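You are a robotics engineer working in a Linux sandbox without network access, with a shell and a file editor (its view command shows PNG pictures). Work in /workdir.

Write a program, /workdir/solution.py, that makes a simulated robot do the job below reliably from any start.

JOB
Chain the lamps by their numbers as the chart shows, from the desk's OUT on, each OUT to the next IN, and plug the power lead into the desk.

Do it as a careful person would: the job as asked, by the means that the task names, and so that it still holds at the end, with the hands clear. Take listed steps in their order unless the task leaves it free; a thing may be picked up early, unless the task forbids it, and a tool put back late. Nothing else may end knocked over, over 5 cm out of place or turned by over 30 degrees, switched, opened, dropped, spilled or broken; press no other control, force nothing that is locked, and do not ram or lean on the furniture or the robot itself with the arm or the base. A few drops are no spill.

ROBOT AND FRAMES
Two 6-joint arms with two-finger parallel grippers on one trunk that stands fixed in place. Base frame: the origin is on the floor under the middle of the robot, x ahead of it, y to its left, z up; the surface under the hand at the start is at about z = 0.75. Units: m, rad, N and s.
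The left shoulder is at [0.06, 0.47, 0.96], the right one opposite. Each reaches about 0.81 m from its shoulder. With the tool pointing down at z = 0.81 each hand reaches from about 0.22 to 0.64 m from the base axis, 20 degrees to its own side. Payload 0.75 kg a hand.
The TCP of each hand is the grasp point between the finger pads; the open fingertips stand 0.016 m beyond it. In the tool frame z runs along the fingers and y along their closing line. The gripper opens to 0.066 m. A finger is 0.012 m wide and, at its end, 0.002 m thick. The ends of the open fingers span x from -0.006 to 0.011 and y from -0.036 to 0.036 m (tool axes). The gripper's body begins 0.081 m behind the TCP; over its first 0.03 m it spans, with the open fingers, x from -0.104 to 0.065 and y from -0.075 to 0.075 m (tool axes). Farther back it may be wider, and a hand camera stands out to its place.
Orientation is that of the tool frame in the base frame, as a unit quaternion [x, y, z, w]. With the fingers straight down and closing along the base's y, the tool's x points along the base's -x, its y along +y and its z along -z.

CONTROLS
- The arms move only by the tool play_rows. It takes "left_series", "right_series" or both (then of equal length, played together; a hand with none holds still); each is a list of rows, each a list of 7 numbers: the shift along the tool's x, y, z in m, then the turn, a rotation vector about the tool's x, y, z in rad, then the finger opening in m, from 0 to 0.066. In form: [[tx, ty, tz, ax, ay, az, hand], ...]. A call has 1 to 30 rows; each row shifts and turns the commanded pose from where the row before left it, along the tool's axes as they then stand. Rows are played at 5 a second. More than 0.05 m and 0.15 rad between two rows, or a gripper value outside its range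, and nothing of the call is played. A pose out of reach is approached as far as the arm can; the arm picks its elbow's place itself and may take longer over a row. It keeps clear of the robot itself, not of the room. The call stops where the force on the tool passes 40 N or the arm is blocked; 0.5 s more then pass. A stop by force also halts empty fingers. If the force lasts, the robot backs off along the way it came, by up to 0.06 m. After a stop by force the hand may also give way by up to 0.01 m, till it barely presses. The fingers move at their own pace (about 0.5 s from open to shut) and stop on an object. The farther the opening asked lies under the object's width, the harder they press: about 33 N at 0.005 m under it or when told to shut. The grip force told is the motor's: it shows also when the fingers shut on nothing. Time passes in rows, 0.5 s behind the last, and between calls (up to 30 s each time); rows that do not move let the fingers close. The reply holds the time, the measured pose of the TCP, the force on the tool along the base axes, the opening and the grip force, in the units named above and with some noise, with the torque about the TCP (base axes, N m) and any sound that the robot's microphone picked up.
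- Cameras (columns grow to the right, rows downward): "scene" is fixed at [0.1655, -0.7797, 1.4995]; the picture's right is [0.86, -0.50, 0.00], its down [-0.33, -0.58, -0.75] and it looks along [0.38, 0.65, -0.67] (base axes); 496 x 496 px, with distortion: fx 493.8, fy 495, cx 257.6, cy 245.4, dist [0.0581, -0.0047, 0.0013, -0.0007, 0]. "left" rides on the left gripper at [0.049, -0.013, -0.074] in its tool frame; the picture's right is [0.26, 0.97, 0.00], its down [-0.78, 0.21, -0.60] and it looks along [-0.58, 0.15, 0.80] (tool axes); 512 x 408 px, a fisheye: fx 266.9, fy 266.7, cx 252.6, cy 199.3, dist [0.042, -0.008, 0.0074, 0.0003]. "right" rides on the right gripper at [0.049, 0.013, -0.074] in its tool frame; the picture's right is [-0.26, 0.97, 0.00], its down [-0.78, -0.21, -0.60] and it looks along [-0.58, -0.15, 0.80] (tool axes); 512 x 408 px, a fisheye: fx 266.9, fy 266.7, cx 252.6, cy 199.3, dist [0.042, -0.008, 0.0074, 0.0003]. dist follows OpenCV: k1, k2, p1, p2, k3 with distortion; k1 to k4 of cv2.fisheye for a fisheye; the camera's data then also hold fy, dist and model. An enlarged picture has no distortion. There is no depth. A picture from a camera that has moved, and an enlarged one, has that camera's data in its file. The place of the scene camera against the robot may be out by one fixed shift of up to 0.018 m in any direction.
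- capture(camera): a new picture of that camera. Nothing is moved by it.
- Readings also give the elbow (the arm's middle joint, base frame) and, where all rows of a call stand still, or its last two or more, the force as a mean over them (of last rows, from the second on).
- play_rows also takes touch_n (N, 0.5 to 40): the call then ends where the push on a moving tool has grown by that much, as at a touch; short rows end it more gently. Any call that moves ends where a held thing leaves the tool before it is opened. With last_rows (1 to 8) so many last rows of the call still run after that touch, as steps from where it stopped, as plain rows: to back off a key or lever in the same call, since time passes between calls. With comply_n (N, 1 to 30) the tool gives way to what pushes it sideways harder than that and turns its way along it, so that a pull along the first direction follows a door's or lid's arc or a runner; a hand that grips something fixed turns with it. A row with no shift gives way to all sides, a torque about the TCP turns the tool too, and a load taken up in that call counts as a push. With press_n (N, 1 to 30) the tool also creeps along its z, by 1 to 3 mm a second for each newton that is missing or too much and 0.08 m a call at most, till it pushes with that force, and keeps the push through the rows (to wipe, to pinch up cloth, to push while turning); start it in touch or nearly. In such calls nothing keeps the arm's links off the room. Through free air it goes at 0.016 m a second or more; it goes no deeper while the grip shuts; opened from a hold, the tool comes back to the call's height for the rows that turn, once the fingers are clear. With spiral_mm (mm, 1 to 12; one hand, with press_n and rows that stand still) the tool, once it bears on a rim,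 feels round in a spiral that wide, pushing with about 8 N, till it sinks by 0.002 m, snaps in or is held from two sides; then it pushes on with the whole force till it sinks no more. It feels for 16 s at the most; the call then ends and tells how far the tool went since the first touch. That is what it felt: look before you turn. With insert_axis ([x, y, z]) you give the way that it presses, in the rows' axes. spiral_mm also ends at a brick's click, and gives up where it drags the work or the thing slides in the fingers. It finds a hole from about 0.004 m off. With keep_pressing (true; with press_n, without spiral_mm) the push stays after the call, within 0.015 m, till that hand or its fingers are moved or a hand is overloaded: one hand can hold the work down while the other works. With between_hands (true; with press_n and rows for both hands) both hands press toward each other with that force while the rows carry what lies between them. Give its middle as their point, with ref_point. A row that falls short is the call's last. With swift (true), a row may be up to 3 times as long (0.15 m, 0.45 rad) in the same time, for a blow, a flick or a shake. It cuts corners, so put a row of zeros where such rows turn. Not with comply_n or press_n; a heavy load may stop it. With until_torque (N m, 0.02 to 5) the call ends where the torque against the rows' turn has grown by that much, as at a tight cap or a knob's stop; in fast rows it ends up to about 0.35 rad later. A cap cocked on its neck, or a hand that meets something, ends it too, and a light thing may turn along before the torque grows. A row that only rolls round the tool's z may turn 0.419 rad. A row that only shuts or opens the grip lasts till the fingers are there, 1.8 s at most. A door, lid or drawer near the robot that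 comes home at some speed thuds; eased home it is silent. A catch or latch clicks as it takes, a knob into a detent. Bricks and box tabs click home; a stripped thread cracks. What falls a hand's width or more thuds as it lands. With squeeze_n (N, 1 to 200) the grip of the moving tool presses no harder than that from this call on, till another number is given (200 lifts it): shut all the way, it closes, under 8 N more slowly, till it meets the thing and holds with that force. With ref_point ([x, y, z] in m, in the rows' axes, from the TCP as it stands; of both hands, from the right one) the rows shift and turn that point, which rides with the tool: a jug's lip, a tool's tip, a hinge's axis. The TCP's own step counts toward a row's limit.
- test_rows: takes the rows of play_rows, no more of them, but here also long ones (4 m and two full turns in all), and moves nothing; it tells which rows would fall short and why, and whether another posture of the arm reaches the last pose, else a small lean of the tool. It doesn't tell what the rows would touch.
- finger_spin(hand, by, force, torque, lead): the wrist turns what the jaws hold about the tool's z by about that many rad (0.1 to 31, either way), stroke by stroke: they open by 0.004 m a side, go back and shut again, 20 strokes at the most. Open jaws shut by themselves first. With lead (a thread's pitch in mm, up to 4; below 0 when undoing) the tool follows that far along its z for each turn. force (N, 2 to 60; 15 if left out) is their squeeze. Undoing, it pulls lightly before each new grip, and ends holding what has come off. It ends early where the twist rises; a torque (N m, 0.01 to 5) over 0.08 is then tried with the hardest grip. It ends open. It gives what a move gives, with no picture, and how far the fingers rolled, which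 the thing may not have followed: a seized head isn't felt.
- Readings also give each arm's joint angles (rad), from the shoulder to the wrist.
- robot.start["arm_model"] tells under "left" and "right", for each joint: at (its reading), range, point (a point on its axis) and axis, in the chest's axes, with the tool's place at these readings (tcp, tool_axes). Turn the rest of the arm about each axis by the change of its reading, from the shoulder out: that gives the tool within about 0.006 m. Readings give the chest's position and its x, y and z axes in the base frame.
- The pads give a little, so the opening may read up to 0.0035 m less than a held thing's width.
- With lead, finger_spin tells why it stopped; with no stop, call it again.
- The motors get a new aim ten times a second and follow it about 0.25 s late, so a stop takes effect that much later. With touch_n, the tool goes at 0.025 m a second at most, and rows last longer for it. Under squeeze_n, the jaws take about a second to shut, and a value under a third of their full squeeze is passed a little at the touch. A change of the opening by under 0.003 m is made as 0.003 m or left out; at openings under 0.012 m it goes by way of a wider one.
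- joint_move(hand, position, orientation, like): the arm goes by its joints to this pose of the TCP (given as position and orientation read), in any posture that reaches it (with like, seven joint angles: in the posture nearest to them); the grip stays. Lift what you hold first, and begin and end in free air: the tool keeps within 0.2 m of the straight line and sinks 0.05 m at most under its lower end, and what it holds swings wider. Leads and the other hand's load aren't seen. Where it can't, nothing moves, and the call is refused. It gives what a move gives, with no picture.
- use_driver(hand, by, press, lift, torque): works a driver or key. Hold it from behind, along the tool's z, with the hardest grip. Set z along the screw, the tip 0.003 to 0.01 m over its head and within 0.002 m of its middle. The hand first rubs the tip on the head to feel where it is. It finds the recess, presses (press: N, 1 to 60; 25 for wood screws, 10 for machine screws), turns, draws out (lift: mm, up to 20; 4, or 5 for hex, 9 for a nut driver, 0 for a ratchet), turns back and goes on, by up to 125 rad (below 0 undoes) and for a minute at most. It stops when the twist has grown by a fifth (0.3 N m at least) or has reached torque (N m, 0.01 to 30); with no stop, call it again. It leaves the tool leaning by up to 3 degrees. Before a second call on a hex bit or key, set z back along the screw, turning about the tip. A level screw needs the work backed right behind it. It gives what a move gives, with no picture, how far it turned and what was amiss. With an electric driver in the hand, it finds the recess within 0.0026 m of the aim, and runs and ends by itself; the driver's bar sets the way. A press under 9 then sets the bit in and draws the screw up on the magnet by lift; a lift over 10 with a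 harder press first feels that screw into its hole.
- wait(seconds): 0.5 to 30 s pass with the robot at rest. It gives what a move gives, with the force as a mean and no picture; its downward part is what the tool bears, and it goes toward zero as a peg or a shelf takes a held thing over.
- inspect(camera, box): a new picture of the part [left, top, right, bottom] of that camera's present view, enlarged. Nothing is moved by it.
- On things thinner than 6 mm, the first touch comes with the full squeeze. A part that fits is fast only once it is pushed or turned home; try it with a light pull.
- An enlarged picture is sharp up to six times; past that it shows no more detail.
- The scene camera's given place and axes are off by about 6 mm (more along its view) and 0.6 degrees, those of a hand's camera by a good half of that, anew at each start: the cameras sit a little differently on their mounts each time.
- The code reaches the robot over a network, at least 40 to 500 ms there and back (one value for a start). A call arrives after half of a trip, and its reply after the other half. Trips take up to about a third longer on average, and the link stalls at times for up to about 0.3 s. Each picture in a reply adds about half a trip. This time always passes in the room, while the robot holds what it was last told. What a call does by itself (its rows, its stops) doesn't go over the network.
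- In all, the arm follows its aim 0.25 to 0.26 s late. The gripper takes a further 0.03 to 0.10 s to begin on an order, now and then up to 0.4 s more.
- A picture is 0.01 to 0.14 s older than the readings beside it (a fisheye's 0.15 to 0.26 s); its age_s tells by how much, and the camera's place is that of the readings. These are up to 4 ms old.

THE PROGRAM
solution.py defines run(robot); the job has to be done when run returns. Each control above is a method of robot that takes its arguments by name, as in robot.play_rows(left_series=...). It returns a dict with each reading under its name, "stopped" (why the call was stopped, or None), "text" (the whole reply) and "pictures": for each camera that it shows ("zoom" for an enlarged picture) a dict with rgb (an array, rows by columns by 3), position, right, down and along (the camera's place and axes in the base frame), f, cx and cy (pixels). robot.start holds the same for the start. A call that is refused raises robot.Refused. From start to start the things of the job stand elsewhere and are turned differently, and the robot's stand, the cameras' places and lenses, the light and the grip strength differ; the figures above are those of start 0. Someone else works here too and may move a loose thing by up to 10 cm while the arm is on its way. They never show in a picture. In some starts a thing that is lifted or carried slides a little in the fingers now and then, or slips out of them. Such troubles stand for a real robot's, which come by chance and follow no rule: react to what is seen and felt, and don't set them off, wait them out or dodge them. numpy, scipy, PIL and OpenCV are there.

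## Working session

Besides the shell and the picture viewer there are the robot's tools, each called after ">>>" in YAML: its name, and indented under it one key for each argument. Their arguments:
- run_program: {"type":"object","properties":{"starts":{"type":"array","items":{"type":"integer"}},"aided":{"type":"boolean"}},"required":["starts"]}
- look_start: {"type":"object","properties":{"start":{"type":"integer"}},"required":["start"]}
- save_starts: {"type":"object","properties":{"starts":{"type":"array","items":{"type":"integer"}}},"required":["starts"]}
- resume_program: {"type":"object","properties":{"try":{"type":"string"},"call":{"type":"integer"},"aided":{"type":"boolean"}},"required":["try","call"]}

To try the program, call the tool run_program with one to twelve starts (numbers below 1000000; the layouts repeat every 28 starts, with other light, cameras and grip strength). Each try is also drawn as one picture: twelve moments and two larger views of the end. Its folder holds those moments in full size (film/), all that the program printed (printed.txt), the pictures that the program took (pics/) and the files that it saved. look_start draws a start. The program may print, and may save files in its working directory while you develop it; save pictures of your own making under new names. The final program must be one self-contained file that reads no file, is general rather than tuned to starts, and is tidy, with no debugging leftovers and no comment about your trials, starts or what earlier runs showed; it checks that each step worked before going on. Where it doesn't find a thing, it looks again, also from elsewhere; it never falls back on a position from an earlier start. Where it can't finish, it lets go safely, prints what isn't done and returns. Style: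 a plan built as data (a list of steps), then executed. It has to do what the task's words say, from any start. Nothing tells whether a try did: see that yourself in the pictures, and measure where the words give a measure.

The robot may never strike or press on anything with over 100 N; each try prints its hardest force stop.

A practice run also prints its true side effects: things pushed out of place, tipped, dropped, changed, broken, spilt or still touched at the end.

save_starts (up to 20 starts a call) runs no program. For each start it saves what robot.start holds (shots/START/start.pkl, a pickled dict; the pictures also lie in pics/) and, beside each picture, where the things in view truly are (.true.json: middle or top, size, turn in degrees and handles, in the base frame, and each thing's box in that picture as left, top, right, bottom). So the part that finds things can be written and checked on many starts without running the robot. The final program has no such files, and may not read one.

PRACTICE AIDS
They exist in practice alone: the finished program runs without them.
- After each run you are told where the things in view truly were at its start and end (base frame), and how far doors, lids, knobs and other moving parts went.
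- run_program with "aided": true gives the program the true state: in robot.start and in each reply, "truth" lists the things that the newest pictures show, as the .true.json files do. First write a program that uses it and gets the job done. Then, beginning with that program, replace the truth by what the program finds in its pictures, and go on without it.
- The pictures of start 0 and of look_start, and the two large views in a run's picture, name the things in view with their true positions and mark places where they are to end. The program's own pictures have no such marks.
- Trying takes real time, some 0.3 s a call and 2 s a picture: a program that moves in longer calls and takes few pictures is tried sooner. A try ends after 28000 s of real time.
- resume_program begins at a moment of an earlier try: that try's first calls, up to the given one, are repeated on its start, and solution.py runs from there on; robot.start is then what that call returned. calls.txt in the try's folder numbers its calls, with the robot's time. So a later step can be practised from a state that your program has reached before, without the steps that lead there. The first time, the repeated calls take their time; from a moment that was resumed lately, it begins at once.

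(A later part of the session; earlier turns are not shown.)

```bash
cd /workdir && cat src/f_job.py; cat dev.py
```

```text
# ---------------------------------------------------------------- the job

TILTS = np.array([15, 10, 20, 25, 5, 30, 35]) * DEG     # the most wanted first
TRAVEL_HEIGHT = 0.83
ATTEMPTS = 6


@dataclass
class Step:
    """Put a plug of some colour into a socket."""
    title: str
    socket: Socket
    colour: str
    side: int = 0       # of two loose plugs: 1 for the left one, -1 for the right one


def easiest(options, ease):
    """The first option that is easy, or else the least hard one, with its ease."""
    best = (None, -np.inf)
    for option in options:
        value = ease(option)
        if value > best[1]:
            best = (option, value)
        if value >= 1:
            break
    return best


class Job:
    def __init__(self, robot):
        self.hands = [Hand(robot, "left"), Hand(robot, "right")]
        self.rig = Rig(self.hands)
        self.working = None     # the hand that is over the bench
        self.last_seen = {}     # for each colour, the y at which its loose plugs were seen

    # -- getting about

    def travel(self, hand, pose, pace=0.04):
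        """Go to a pose, clear of all that lies on the bench, with the other hand out of the way."""
        if self.working not in (None, hand):
            self.park(self.working)
        self.working = hand
        ends = [shifted(end, Z * (TRAVEL_HEIGHT - end[2, 3]))
                for end in (hand.pose, pose) if end[2, 3] < TRAVEL_HEIGHT]
        hand.move(*ends, pose, pace=pace)

    def park(self, hand):
        self.working = None
        self.travel(hand, pointing((0.30, 0.40 * hand.side, 1.0), 0))
        self.working = None

    def hand_at(self, y):
        return self.hands[0] if y > 0 else self.hands[1]

    def view_from(self, hand, position, tilt):
        """A whole picture from about this place, as far as the arm takes it with ease."""
        options = [pointing(position + Y * hand.side * aside, tilt + lean * DEG)
                   for aside in (0, 0.04, 0.08, 0.12) for lean in (0, -10, 10, -20)]
        hand.opening = WIDE_OPEN
        self.travel(hand, easiest(options, lambda pose: hand.ease(pose) + 0.3)[0])
        return hand.look()

    # -- finding the lamps and the desk

    def find_fingers(self, hand):
        for x, y in ((0.27, 0.16), (0.25, 0.30), (0.30, 0.08), (0.22, 0.22)):
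            self.travel(hand, pointing((x, y * hand.side, 0.95), 0))
            if hand.find_fingers():
                return
        raise Failure(f"the {hand.name} camera doesn't show its fingers")

    def find_row(self, hand):
        """About how far ahead the lamps' fronts stand."""
        if self.rig.units:
            return self.rig.front
        for x, y in ((0.36, 0.12), (0.36, 0.32), (0.42, 0.10), (0.30, 0.10)):
            view = self.view_from(hand, np.array([x, y * hand.side, 1.02]), 30 * DEG)
            labels = label_places(view)
            if labels:
                return np.median(labels, axis=0)[0] - LABEL_CENTRE[0]
        raise Failure("no lamp is seen")

    def scan_row(self, hand, back, height, first):
        """Pass along the hand's half of the row till nothing more is to be found there."""
        front = self.find_row(hand)
        for y in hand.side * np.arange(first, 0.62, 0.11):
            view = self.view_from(hand, np.array([front - back, y, height]), 30 * DEG)
            self.rig.sight_lamps(hand, view)
            if self.rig.lamps and not self.rig.desk:
                self.rig.sight_desk(hand, view)
            outermost = max((unit.pose[1, 3] * hand.side for unit in self.rig.units), default=0)
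            if y * hand.side > outermost + (0.05 if self.rig.desk else 0.2):
                break

    def survey(self):
        for hand in self.hands:
            self.park(hand)
        for back, height, first in ((0.07, 0.89, 0.03), (0.085, 0.90, 0.08), (0.055, 0.91, 0.05)):
            for hand in self.hands:
                if hand.mount is hand.given_mount:
                    self.find_fingers(hand)
                self.scan_row(hand, back, height, first)
            if len(self.rig.lamps) == LAMP_COUNT and self.rig.desk:
                return
        raise Failure(f"{len(self.rig.lamps)} lamps and {'a' if self.rig.desk else 'no'} desk are seen")

    # -- finding plugs

    def overlook(self, y, colours, back, calibrate=False):
        """The loose plugs of some colours that a look from above shows round this y."""
        hand = self.hand_at(y)
        view = self.view_from(hand, np.array([self.rig.front - back, y, 0.92]), 0)
        if calibrate:
            self.rig.sight_again(hand, view)
        self.hide_plugged(view)
        return view, find_plugs(view, colours, self.rig.front)

    def hide_plugged(self, view):
        for socket in self.rig.sockets:
            if socket.lead:
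                Plug(socket.lead, socket.pose).hide(view)

    def sweep(self):
        """The y's from which the bench before the whole row is overlooked."""
        ys = [socket.pose[1, 3] for socket in self.rig.sockets]
        return np.linspace(min(ys) + 0.04, max(ys) + 0.02, 6)

    def find_leads(self):
        """Note where each lead lies."""
        found = {}
        for back in (0.11, 0.17):
            for y in self.sweep():
                for plug in self.overlook(y, LEAD_COLOURS, back, calibrate=True)[1]:
                    if plug.quality > 0.6:
                        found.setdefault(plug.colour, []).append(plug.pose[1, 3])
            if len(found) >= LAMP_COUNT:
                self.last_seen = {colour: np.median(ys) for colour, ys in found.items()}
                return
        raise Failure(f"only {len(found)} leads are seen")

    def find_plug(self, step):
        """The plug for a step, and the picture that showed it."""
        first = self.last_seen.get(step.colour, step.socket.pose[1, 3])
        around = sorted(self.sweep(), key=lambda y: abs(y - first))
        for y, back in [(first, 0.11)] + [(y, back) for back in (0.16, 0.08) for y in around]:
            view, plugs = self.overlook(y, [step.colour], back)
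            plugs = [plug for plug in plugs if plug.quality > 0.6] or plugs
            if plugs:
                self.last_seen[step.colour] = np.mean([plug.pose[1, 3] for plug in plugs])
                return max(plugs, key=lambda plug: step.side * plug.pose[1, 3] + 0.01 * plug.quality), view
        raise Failure(f"no loose {step.colour} plug is seen")

    # -- taking and putting down

    def grasp_ease(self, hand, tilt, plug_pose):
        tool = plug_pose @ grasp_pose(tilt)
        if self.rig.clearance(tool, GRASP_OPENING) < 2 * MM:
            return -1.0
        return hand.ease(tool) + 0.2

    def dock_ease(self, hand, tilt, socket):
        return min(hand.ease(socket.pose @ frame(-X * back) @ grasp_pose(tilt))
                   for back in (0, STAND_OFF + 10 * MM))

    def pick_up(self, hand, tilt, plug):
        hand.opening = GRASP_OPENING
        self.travel(hand, plug.lying @ frame((-12 * MM, 0, 30 * MM)) @ grasp_pose(tilt))
        spread = np.r_[3 * MM, 3 * MM, 1.5 * MM, 2 * DEG, 2 * DEG, 6 * DEG]
        if not plug.follow(hand.look(plug.middle, half=100), (12, 12, 0), spread):
            raise Failure(f"the {plug.colour} plug isn't where it was seen")
        for height, learn in ((17, 0.9), (8, 0.6), (0, 0)):
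            hand.glide(shifted(plug.lying @ grasp_pose(tilt), Z * height * MM), learn)
        if not plug.follow(hand.look(plug.middle, half=90), (4, 4, 0), spread):
            raise Failure(f"the {plug.colour} plug isn't between the fingers")
        hand.grip(0.0)
        hold = Hold(hand, plug)
        hold.seat[1, 3] = 0
        hold.check()
        hand.move(shifted(hand.pose, Z * 25 * MM), pace=0.015)
        hold.look()
        return hold

    def let_go(self, hand):
        """Open the fingers without a jerk and take them up and back."""
        hand.relax()
        hand.grip(max(30 * MM, hand.opening))
        hand.move(shifted(hand.pose, (-8 * MM, 0, 40 * MM)), pace=0.015)

    def put_down(self, hold, spot):
        hand = hold.hand
        self.travel(hand, hold.tool_for(shifted(spot, Z * 15 * MM)), pace=0.025)
        for height, learn in ((7, 0.8), (1, 0)):
            hand.glide(hold.tool_for(shifted(spot, Z * height * MM)), learn)
        self.let_go(hand)
        self.last_seen[hold.plug.colour] = spot[1, 3]

    def staging_spot(self, view, plug, carrier, tilt, socket):
        """A free place on the bench from which the plug can be brought into the socket."""
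        bench = colour_masks(view)["bench"].astype(np.float32)
        room = lattice(36, 24, 0, step=4) - X * 14 * MM
        spots = []
        for x, y in product(self.rig.front - np.arange(0.05, 0.16, 0.02),
                            socket.pose[1, 3] + np.arange(-0.12, 0.121, 0.02)):
            spot = level((x, y, BENCH + BODY[1, 2]))
            pixels = view.project(place(spot, room - Z * BODY[1, 2]))
            free = np.where(view.shows(pixels), sample(bench, pixels), 0.7).mean()
            spots.append((np.linalg.norm(spot[:3, 3] - plug.pose[:3, 3]) - 2 * free, spot))

        def ease(spot):
            onward = easiest(product(self.hands, TILTS), lambda way: min(
                self.dock_ease(*way, socket), self.grasp_ease(*way, spot)))[1]
            return min(self.grasp_ease(carrier, tilt, spot), onward) + 0.5

        return easiest([spot for _, spot in sorted(spots, key=lambda entry: entry[0])[:40]], ease)[0]

    # -- one step

    def connect(self, step):
        """One attempt at a step; tells whether the plug was pushed home."""
        plug, view = self.find_plug(step)
        ways = list(product(self.hands, TILTS))
        docking = {way: self.dock_ease(*way, step.socket) for way in ways}
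        way, ease = easiest(ways, lambda way: min(docking[way], self.grasp_ease(*way, plug.lying)))
        if ease < min(0.5, max(docking.values()) - 0.1):
            way, ease = easiest(ways, lambda way: self.grasp_ease(*way, plug.lying))
            if ease < 0.2:
                raise Failure(f"the {plug.colour} plug is out of reach")
            spot = self.staging_spot(view, plug, *way, step.socket)
            self.put_down(self.pick_up(*way, plug), spot)
            return False
        hand, origin = way[0], plug.lying
        hold = self.pick_up(*way, plug)
        try:
            docking = Docking(hold, step.socket)
            self.travel(hand, docking.tool_at(-STAND_OFF - 15 * MM, (0, 10 * MM)), pace=0.025)
            hand.glide(docking.tool_at(-STAND_OFF))
            docking.run()
        except Failure:
            if hand.gap > 5 * MM:
                hand.glide(shifted(hand.pose, -X * 20 * MM))
                self.put_down(hold, origin)
            raise
        step.socket.lead = plug.colour
        self.let_go(hand)
        return True

    def is_home(self, step):
        """Whether a picture shows the step's plug right in its socket."""
        socket, unit = step.socket, step.socket.unit
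        hand = self.hand_at(socket.pose[1, 3])
        options = [pointing(place(socket.pose, (-back, 0, 0.06)), tilt)
                   for back in (0.02, 0.04) for tilt in TILTS]
        hand.opening = WIDE_OPEN
        self.travel(hand, easiest(options, lambda pose: hand.ease(pose) + 0.4)[0])
        view = hand.look(place(socket.pose, (0, -socket.offset / 2, 5 * MM)), half=110)
        plug = Plug(step.colour, socket.pose)
        if not plug.follow(view, (10, 8, 0), np.r_[3 * MM, 3 * MM, 2 * MM, 2 * DEG, 2 * DEG, 3 * DEG]):
            return False
        plug.hide(view)
        fit = unit.fit(view, 10)
        if fit is None:
            return False
        unit.pose = level((*fit.pose[:2, 3], BENCH), heading(fit.pose))
        self.home_miss = between(fit.pose @ frame(socket.centre), plug.pose)
        return abs(self.home_miss[0]) < 4 * MM

    def carry_out(self, step):
        for _ in range(ATTEMPTS):
            try:
                if self.connect(step):
                    if self.is_home(step):
                        return
                    return
            except Failure as failure:
                print(f"{step.title}: {failure}")
                self.let_go(self.working)
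        raise Failure(f"{step.title} couldn't be plugged")

    def make_plan(self):
        """The steps in the chart's order, each link with the lead that lies nearest to it."""
        desk = self.rig.desk
        chain = [("the desk's OUT", next(socket for socket in desk.sockets if not socket.round))]
        for number, lamp in enumerate(self.rig.numbered_lamps(), 1):
            inlet, outlet = (lamp.sockets[index] for index in np.argsort(lamp.lettering))
            chain += [(f"lamp {number}'s IN", inlet), (f"lamp {number}'s OUT", outlet)]
        links = list(zip(chain[0::2], chain[1::2]))
        middles = np.array([(start[1].pose[1, 3] + end[1].pose[1, 3]) / 2 for start, end in links])
        colours = list(self.last_seen)
        apart = middles[:, None] - np.array([self.last_seen[colour] for colour in colours])
        plan = []
        for (start, end), lead in zip(links, linear_sum_assignment(apart ** 2)[1]):
            side = int(np.sign(start[1].pose[1, 3] - end[1].pose[1, 3]))
            plan += [Step(*start, colours[lead], side), Step(*end, colours[lead])]
        power = next(socket for socket in desk.sockets if socket.round)
        return plan + [Step("the desk's power socket", power, POWER)]


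def run(robot):
    job, plan = Job(robot), []
    try:
        job.survey()
        job.find_leads()
        plan = job.make_plan()
        for step in plan:
            job.carry_out(step)
    except Failure as failure:
        undone = [step.title for step in plan if not step.socket.lead] if plan else ["all sockets"]
        print(f"Stopped: {failure}. Not plugged: {', '.join(undone)}.")
    for hand in job.hands:
        job.park(hand)

# ================= dev helpers
import pickle as _pk, functools as _ft
np.set_printoptions(suppress=True,linewidth=200,precision=2)
_S=dict(calls=0,clock=0,view=0,depth=0,reply=None)
def keep(tag,**k):
    with open('log.pkl','ab') as f: _pk.dump(dict(tag=tag,call=_S['calls'],clock=_S['clock'],**k),f)
def mm(v): return np.round(np.asarray(v)*1000,1)
def six(v): return '%6.1f %6.1f %6.1f | %5.1f %5.1f %5.1f'%(*(v[:3]*1000),*(v[3:]/DEG))
def p6(T): return six(between(np.eye(4),T))
_print=print
def say(*a):
    with open('trace.txt','a') as f: _print('%4d %5.0f'%(_S['calls'],_S['clock']),*a,file=f)
def print(*a): say('>>>',*a); _print(*a)
class _Proxy:
    def __init__(s,r): s.r=r; s.start=r.start; s.Refused=r.Refused
    def __getattr__(s,n):
        def f(**k):
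            _S['calls']+=1; R=getattr(s.r,n)(**k); _S['clock']=R.get('clock',_S['clock']); _S['reply']=R
            if R.get('stopped') or R.get('heard') or 'out of reach' in R['text']:
                say('   !!',R.get('stopped'),R.get('heard'),[l for l in R['text'].split('\n') if 'out of reach' in l])
            return R
        return f
def _after(owner,name):
    def deco(g):
        f=getattr(owner,name) if owner else globals()[name]
        def w(*a,**k):
            try: r=f(*a,**k)
            except Failure as e: g(e,*a,**k); raise
            g(r,*a,**k); return r
        if owner: setattr(owner,name,w)
        else: globals()[name]=w
    return deco
_play=Hand.play
def _logged(self,rows,**o):
    aim=self.aim; q0=self.joints.copy(); r=_play(self,rows,**o); R=_S['reply']
    keep('call',hand=self.name,aim=self.solve(aim,self.joints),q=self.joints.copy(),q0=q0,F=self.force,T=np.array(R[self.name+'_wrist_torque']),stopped=r,heard=R.get('heard'),n=len(rows),gap=self.gap,pose=self.pose)
    self._lag=aim[:3,3]-self.chain(self.joints)[0][:3,3]
    return r
Hand.play=_logged
@_after(Hand,'look')
def _(v,h,*a,**k):
    import sys
    f=sys._getframe(2); names=[]
    while f and len(names)<2:
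        if f.f_code.co_name not in('w','_o','look','view_from','<listcomp>'): names.append(f.f_code.co_name)
        f=f.f_back
    v.n=_S['calls']; keep('view',hand=h.name,gap=h.gap,who='<'.join(names),**{k:getattr(v,k) for k in('size','focal','centre','fisheye','pose','joints','tool')})
@_after(None,'fit_outline')
def _(fit,v,im,pose,outline,*a,**k):
    keep('fit',n=v.n,pose=fit.pose,cam=v.pose,px=v.project(place(fit.pose,outline(fit.pose)[:,:3])).astype(np.float32),agree=fit.agreeing,vis=fit.visible)
@_after(Hand,'find_fingers')
def _(r,h): say('fingers',r,six(between(h.given_mount,h.mount)))
@_after(Rig,'sight_lamps')
def _(r,g,h,v): say('lamps',r,len(g.lamps),mm(v.tool[:3,3]))
@_after(Job,'survey')
def _(r,j):
    for u in j.rig.units: say(u.is_desk,p6(u.pose),u.digit_scores,u.lettering)
@_after(Job,'overlook')
def _(r,j,y,*a,**k):
    if not isinstance(r,Failure): say('over %.3f'%y,[(p.colour,*mm(p.pose[:2,3]).round().tolist(),round(heading(p.pose)/DEG),round(float(p.quality),2)) for p in r[1]])
@_after(Job,'make_plan')
def _(r,j): say([(s.title,s.colour,s.side,round(float(s.socket.pose[1,3]),3)) for s in r])
@_after(Plug,'follow')
def _(r,p,v,*a):
    keep('follow',n=v.n,pose=p.pose,colour=p.colour,q=p.quality,ok=r)
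    if not r: say('   follow failed',p.colour,p6(p.pose),'q %.2f c %.2f'%(p.quality,p.coloured_share(v)))
@_after(Job,'pick_up')
def _(r,j,h,t,p): say('pick',h.name,'tilt %.0f'%(t/DEG),p.colour,p6(p.pose),'gap',mm(h.gap),r if isinstance(r,Failure) else 'seat '+six(between(inverse(grasp_pose(t)),r.seat))+' q %.2f'%p.quality)
@_after(Job,'put_down')
def _(r,j,h,s): say('put down',p6(s))
_obs=Docking.observe
def _o(d,*a,**k):
    t0=d.tip; s0=d.hold.seat; r=_obs(d,*a,**k)
    say('  see',r,'kin',mm(t0),'vis',mm(d.tip),'seat',six(between(s0,d.hold.seat)),'q %.2f'%d.hold.plug.quality); keep('see',kin=t0,vis=d.tip,seat=d.hold.seat,mouth=d.mouth,ok=r,colour=d.hold.plug.colour,hand=d.hand.name); return r
Docking.observe=_o
@_after(Docking,'press')
def _(r,d,dep,ac,f):
    if f>2 or f<0: say('  press',f,mm(d.tip),'F',d.hand.force,'lag',mm(d.hand._lag))
@_after(Job,'is_home')
def _(r,j,s): say('HOME' if r==True else 'NOT HOME',s.title,six(j.__dict__.pop('home_miss',np.zeros(6))),'unit',p6(s.socket.unit.pose))
_run=run
def run(robot): _run(_Proxy(robot))
```

>>> run_program:
  starts: [0,1,4,8]

```text
start 0: the program ran to its end; ended at 1742 s after 1553 calls; force stops 2, the hardest at 40 N; side effects: none; picture: runs/017_start0/film.png
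truly, at the start (base frame, m): yellow lead middle [0.295, 0.181, 0.753]; yellow plug middle [0.401, 0.199, 0.757], turned -96.0 degrees; yellow plug middle [0.395, 0.143, 0.757], turned -96.0 degrees; red lead middle [0.35, -0.025, 0.753]; red plug middle [0.457, -0.016, 0.757], turned -101.0 degrees; red plug middle [0.447, -0.071, 0.757], turned -101.0 degrees; white lead middle [0.276, -0.152, 0.753]; white plug middle [0.375, -0.113, 0.757], turned -83.0 degrees; white plug middle [0.382, -0.168, 0.757], turned -83.0 degrees; blue lead middle [0.244, -0.232, 0.753]; blue plug middle [0.351, -0.24, 0.757], turned -110.0 degrees; blue plug middle [0.332, -0.293, 0.757], turned -110.0 degrees; orange lead middle [0.303, -0.431, 0.753]; orange plug middle [0.399, -0.384, 0.757], turned -79.0 degrees; orange plug middle [0.41, -0.439, 0.757], turned -79.0 degrees; power lead middle [0.402, 0.298, 0.755]
truly, at the end (base frame, m): yellow lead middle [0.394, 0.117, 0.763]; yellow plug middle [0.496, 0.155, 0.774], turned -90.0 degrees; yellow plug middle [0.496, 0.078, 0.774], turned -90.0 degrees; red lead middle [0.406, -0.078, 0.762]; red plug middle [0.496, 0.022, 0.774], turned -88.0 degrees; red plug middle [0.496, -0.178, 0.774], turned -91.0 degrees; white lead middle [0.403, -0.143, 0.762]; white plug middle [0.496, -0.051, 0.774], turned -89.0 degrees; white plug middle [0.496, -0.234, 0.774], turned -91.0 degrees; blue lead middle [0.404, -0.204, 0.764]; blue plug middle [0.496, -0.107, 0.774], turned -89.0 degrees; blue plug middle [0.496, -0.305, 0.774], turned -93.0 degrees; orange lead middle [0.392, -0.387, 0.762]; orange plug middle [0.496, -0.362, 0.774], turned -90.0 degrees; orange plug middle [0.494, -0.418, 0.774], turned -92.0 degrees; power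 lead middle [0.397, 0.276, 0.755]
lamp 5's IN: the plug didn't click into the socket
lamp 5's IN: the plug didn't click into the socket
lamp 5's IN: the plug didn't click into the socket
lamp 5's IN: the plug didn't click into the socket
lamp 5's IN: the plug didn't click into the socket
the desk's power socket: the black plug isn't seen in the fingers
the desk's power socket: the black plug isn't seen in the fingers
the desk's power socket: the black plug isn't seen in the fingers
the desk's power socket: the black plug isn't seen in the fingers
the desk's power socket: the black plug isn't seen in the fingers
the desk's power socket: the black plug isn't seen in the fingers
Stopped: the desk's power socket couldn't be plugged. Not plugged: the desk's power socket.

start 1: the program ran to its end; ended at 313 s after 228 calls; force stops 0; side effects: none; picture: runs/017_start1/film.png
truly, at the start (base frame, m): yellow lead middle [0.329, 0.146, 0.753]; yellow plug middle [0.418, 0.205, 0.757], turned -72.0 degrees; yellow plug middle [0.436, 0.152, 0.757], turned -71.0 degrees; red lead middle [0.402, 0.016, 0.753]; red plug middle [0.509, 0.03, 0.757], turned -98.0 degrees; red plug middle [0.501, -0.026, 0.757], turned -98.0 degrees; white lead middle [0.351, -0.142, 0.753]; white plug middle [0.443, -0.088, 0.757], turned -74.0 degrees; white plug middle [0.458, -0.142, 0.757], turned -74.0 degrees; blue lead middle [0.352, -0.242, 0.753]; blue plug middle [0.451, -0.198, 0.757], turned -81.0 degrees; blue plug middle [0.459, -0.253, 0.757], turned -81.0 degrees; orange lead middle [0.32, -0.362, 0.753]; orange plug middle [0.427, -0.349, 0.757], turned -98.0 degrees; orange plug middle [0.418, -0.405, 0.757], turned -98.0 degrees; power lead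 middle [0.447, 0.294, 0.755]
truly, at the end (base frame, m): yellow lead middle [0.443, 0.124, 0.762]; yellow plug middle [0.545, 0.167, 0.774], turned -88.0 degrees; yellow plug middle [0.545, 0.082, 0.774], turned -92.0 degrees; red lead middle [0.417, -0.013, 0.763]; red plug middle [0.384, -0.066, 0.762], turned -165.0 degrees; red plug middle [0.542, 0.025, 0.774], turned -88.0 degrees; white lead middle [0.351, -0.142, 0.753]; white plug middle [0.443, -0.088, 0.757], turned -74.0 degrees; white plug middle [0.458, -0.142, 0.757], turned -74.0 degrees; blue lead middle [0.352, -0.242, 0.753]; blue plug middle [0.451, -0.198, 0.757], turned -81.0 degrees; blue plug middle [0.459, -0.253, 0.757], turned -81.0 degrees; orange lead middle [0.32, -0.362, 0.753]; orange plug middle [0.427, -0.349, 0.757], turned -98.0 degrees; orange plug middle [0.418, -0.405, 0.757], turned -98.0 degrees; power lead middle [0.446, 0.295, 0.755]
lamp 2's IN: the fingers don't hold the red plug by its sides
lamp 2's IN: the fingers don't hold the red plug by its sides
lamp 2's IN: the red plug isn't where it was seen
lamp 2's IN: the fingers don't hold the red plug by its sides
lamp 2's IN: the fingers don't hold the red plug by its sides
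Stopped: lamp 2's IN couldn't be plugged. Not plugged: lamp 2's IN, lamp 2's OUT, lamp 3's IN, lamp 3's OUT, lamp 4's IN, lamp 4's OUT, lamp 5's IN, the desk's power socket.

start 4: the program ran to its end; ended at 584 s after 440 calls; force stops 0; side effects: none; picture: runs/017_start4/film.png
truly, at the start (base frame, m): yellow lead middle [0.396, 0.225, 0.753]; yellow plug middle [0.502, 0.236, 0.757], turned -99.0 degrees; yellow plug middle [0.493, 0.18, 0.757], turned -99.0 degrees; red lead middle [0.388, 0.085, 0.753]; red plug middle [0.495, 0.075, 0.757], turned -110.0 degrees; red plug middle [0.475, 0.022, 0.757], turned -110.0 degrees; white lead middle [0.382, -0.078, 0.753]; white plug middle [0.488, -0.093, 0.757], turned -113.0 degrees; white plug middle [0.466, -0.144, 0.757], turned -113.0 degrees; blue lead middle [0.409, -0.214, 0.753]; blue plug middle [0.515, -0.195, 0.757], turned -94.0 degrees; blue plug middle [0.51, -0.25, 0.757], turned -94.0 degrees; orange lead middle [0.353, -0.299, 0.753]; orange plug middle [0.458, -0.321, 0.757], turned -117.0 degrees; orange plug middle [0.433, -0.371, 0.757], turned -117.0 degrees; power lead middle [0.452, 0.352, 0.755]
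truly, at the end (base frame, m): yellow lead middle [0.443, 0.168, 0.762]; yellow plug middle [0.545, 0.206, 0.774], turned -90.0 degrees; yellow plug middle [0.546, 0.128, 0.774], turned -90.0 degrees; red lead middle [0.446, -0.012, 0.764]; red plug middle [0.546, 0.072, 0.774], turned -89.0 degrees; red plug middle [0.532, -0.117, 0.774], turned -102.0 degrees; white lead middle [0.471, -0.09, 0.78]; white plug middle [0.543, 0.015, 0.774], turned -95.0 degrees; white plug middle [0.522, -0.175, 0.773], turned -95.0 degrees; blue lead middle [0.386, -0.184, 0.753]; blue plug middle [0.491, -0.132, 0.757], turned -80.0 degrees; blue plug middle [0.486, -0.226, 0.757], turned -94.0 degrees; orange lead middle [0.353, -0.299, 0.753]; orange plug middle [0.458, -0.321, 0.757], turned -117.0 degrees; orange plug middle [0.433, -0.371, 0.757], turned -117.0 degrees; power lead middle [0.452, 0.352, 0.755]
lamp 3's OUT: the socket isn't seen past the plug
lamp 3's OUT: the socket isn't seen past the plug
lamp 3's OUT: the socket isn't seen past the plug
lamp 3's OUT: the socket isn't seen past the plug
lamp 3's OUT: the socket isn't seen past the plug
lamp 3's OUT: the socket isn't seen past the plug
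Stopped: lamp 3's OUT couldn't be plugged. Not plugged: lamp 3's OUT, lamp 4's IN, lamp 4's OUT, lamp 5's IN, the desk's power socket.

start 8: the program ran to its end; ended at 310 s after 287 calls; force stops 0; side effects: none; picture: runs/017_start8/film.png
truly, at the start (base frame, m): yellow lead middle [0.35, 0.067, 0.753]; yellow plug middle [0.444, 0.119, 0.757], turned -76.0 degrees; yellow plug middle [0.457, 0.064, 0.757], turned -76.0 degrees; red lead middle [0.393, -0.066, 0.753]; red plug middle [0.467, 0.012, 0.757], turned -59.0 degrees; red plug middle [0.496, -0.036, 0.757], turned -59.0 degrees; white lead middle [0.4, -0.162, 0.753]; white plug middle [0.492, -0.107, 0.757], turned -74.0 degrees; white plug middle [0.507, -0.161, 0.757], turned -74.0 degrees; blue lead middle [0.389, -0.312, 0.753]; blue plug middle [0.481, -0.257, 0.757], turned -74.0 degrees; blue plug middle [0.496, -0.311, 0.757], turned -74.0 degrees; orange lead middle [0.314, -0.443, 0.753]; orange plug middle [0.398, -0.376, 0.757], turned -67.0 degrees; orange plug middle [0.42, -0.428, 0.757], turned -67.0 degrees; power lead middle [0.44, 0.296, 0.755]
truly, at the end (base frame, m): yellow lead middle [0.443, 0.115, 0.762]; yellow plug middle [0.544, 0.157, 0.774], turned -86.0 degrees; yellow plug middle [0.546, 0.078, 0.774], turned -90.0 degrees; red lead middle [0.455, -0.087, 0.768]; red plug middle [0.546, 0.021, 0.774], turned -87.0 degrees; red plug middle [0.546, -0.178, 0.774], turned -90.0 degrees; white lead middle [0.445, -0.184, 0.76]; white plug middle [0.546, -0.234, 0.774], turned -90.0 degrees; white plug middle [0.512, -0.165, 0.757], turned -59.0 degrees; blue lead middle [0.389, -0.312, 0.753]; blue plug middle [0.481, -0.257, 0.757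], turned -74.0 degrees; blue plug middle [0.496, -0.311, 0.757], turned -74.0 degrees; orange lead middle [0.314, -0.443, 0.753]; orange plug middle [0.398, -0.376, 0.757], turned -67.0 degrees; orange plug middle [0.42, -0.428, 0.757], turned -67.0 degrees; power lead middle [0.44, 0.296, 0.755]
lamp 3's IN: the white plug isn't where it was seen
lamp 3's IN: the white plug is out of reach
lamp 3's IN: the white plug is out of reach
lamp 3's IN: the white plug is out of reach
lamp 3's IN: the white plug isn't where it was seen
lamp 3's IN: the white plug isn't between the fingers
Stopped: lamp 3's IN couldn't be plugged. Not plugged: lamp 3's IN, lamp 3's OUT, lamp 4's IN, lamp 4's OUT, lamp 5's IN, the desk's power socket.
```

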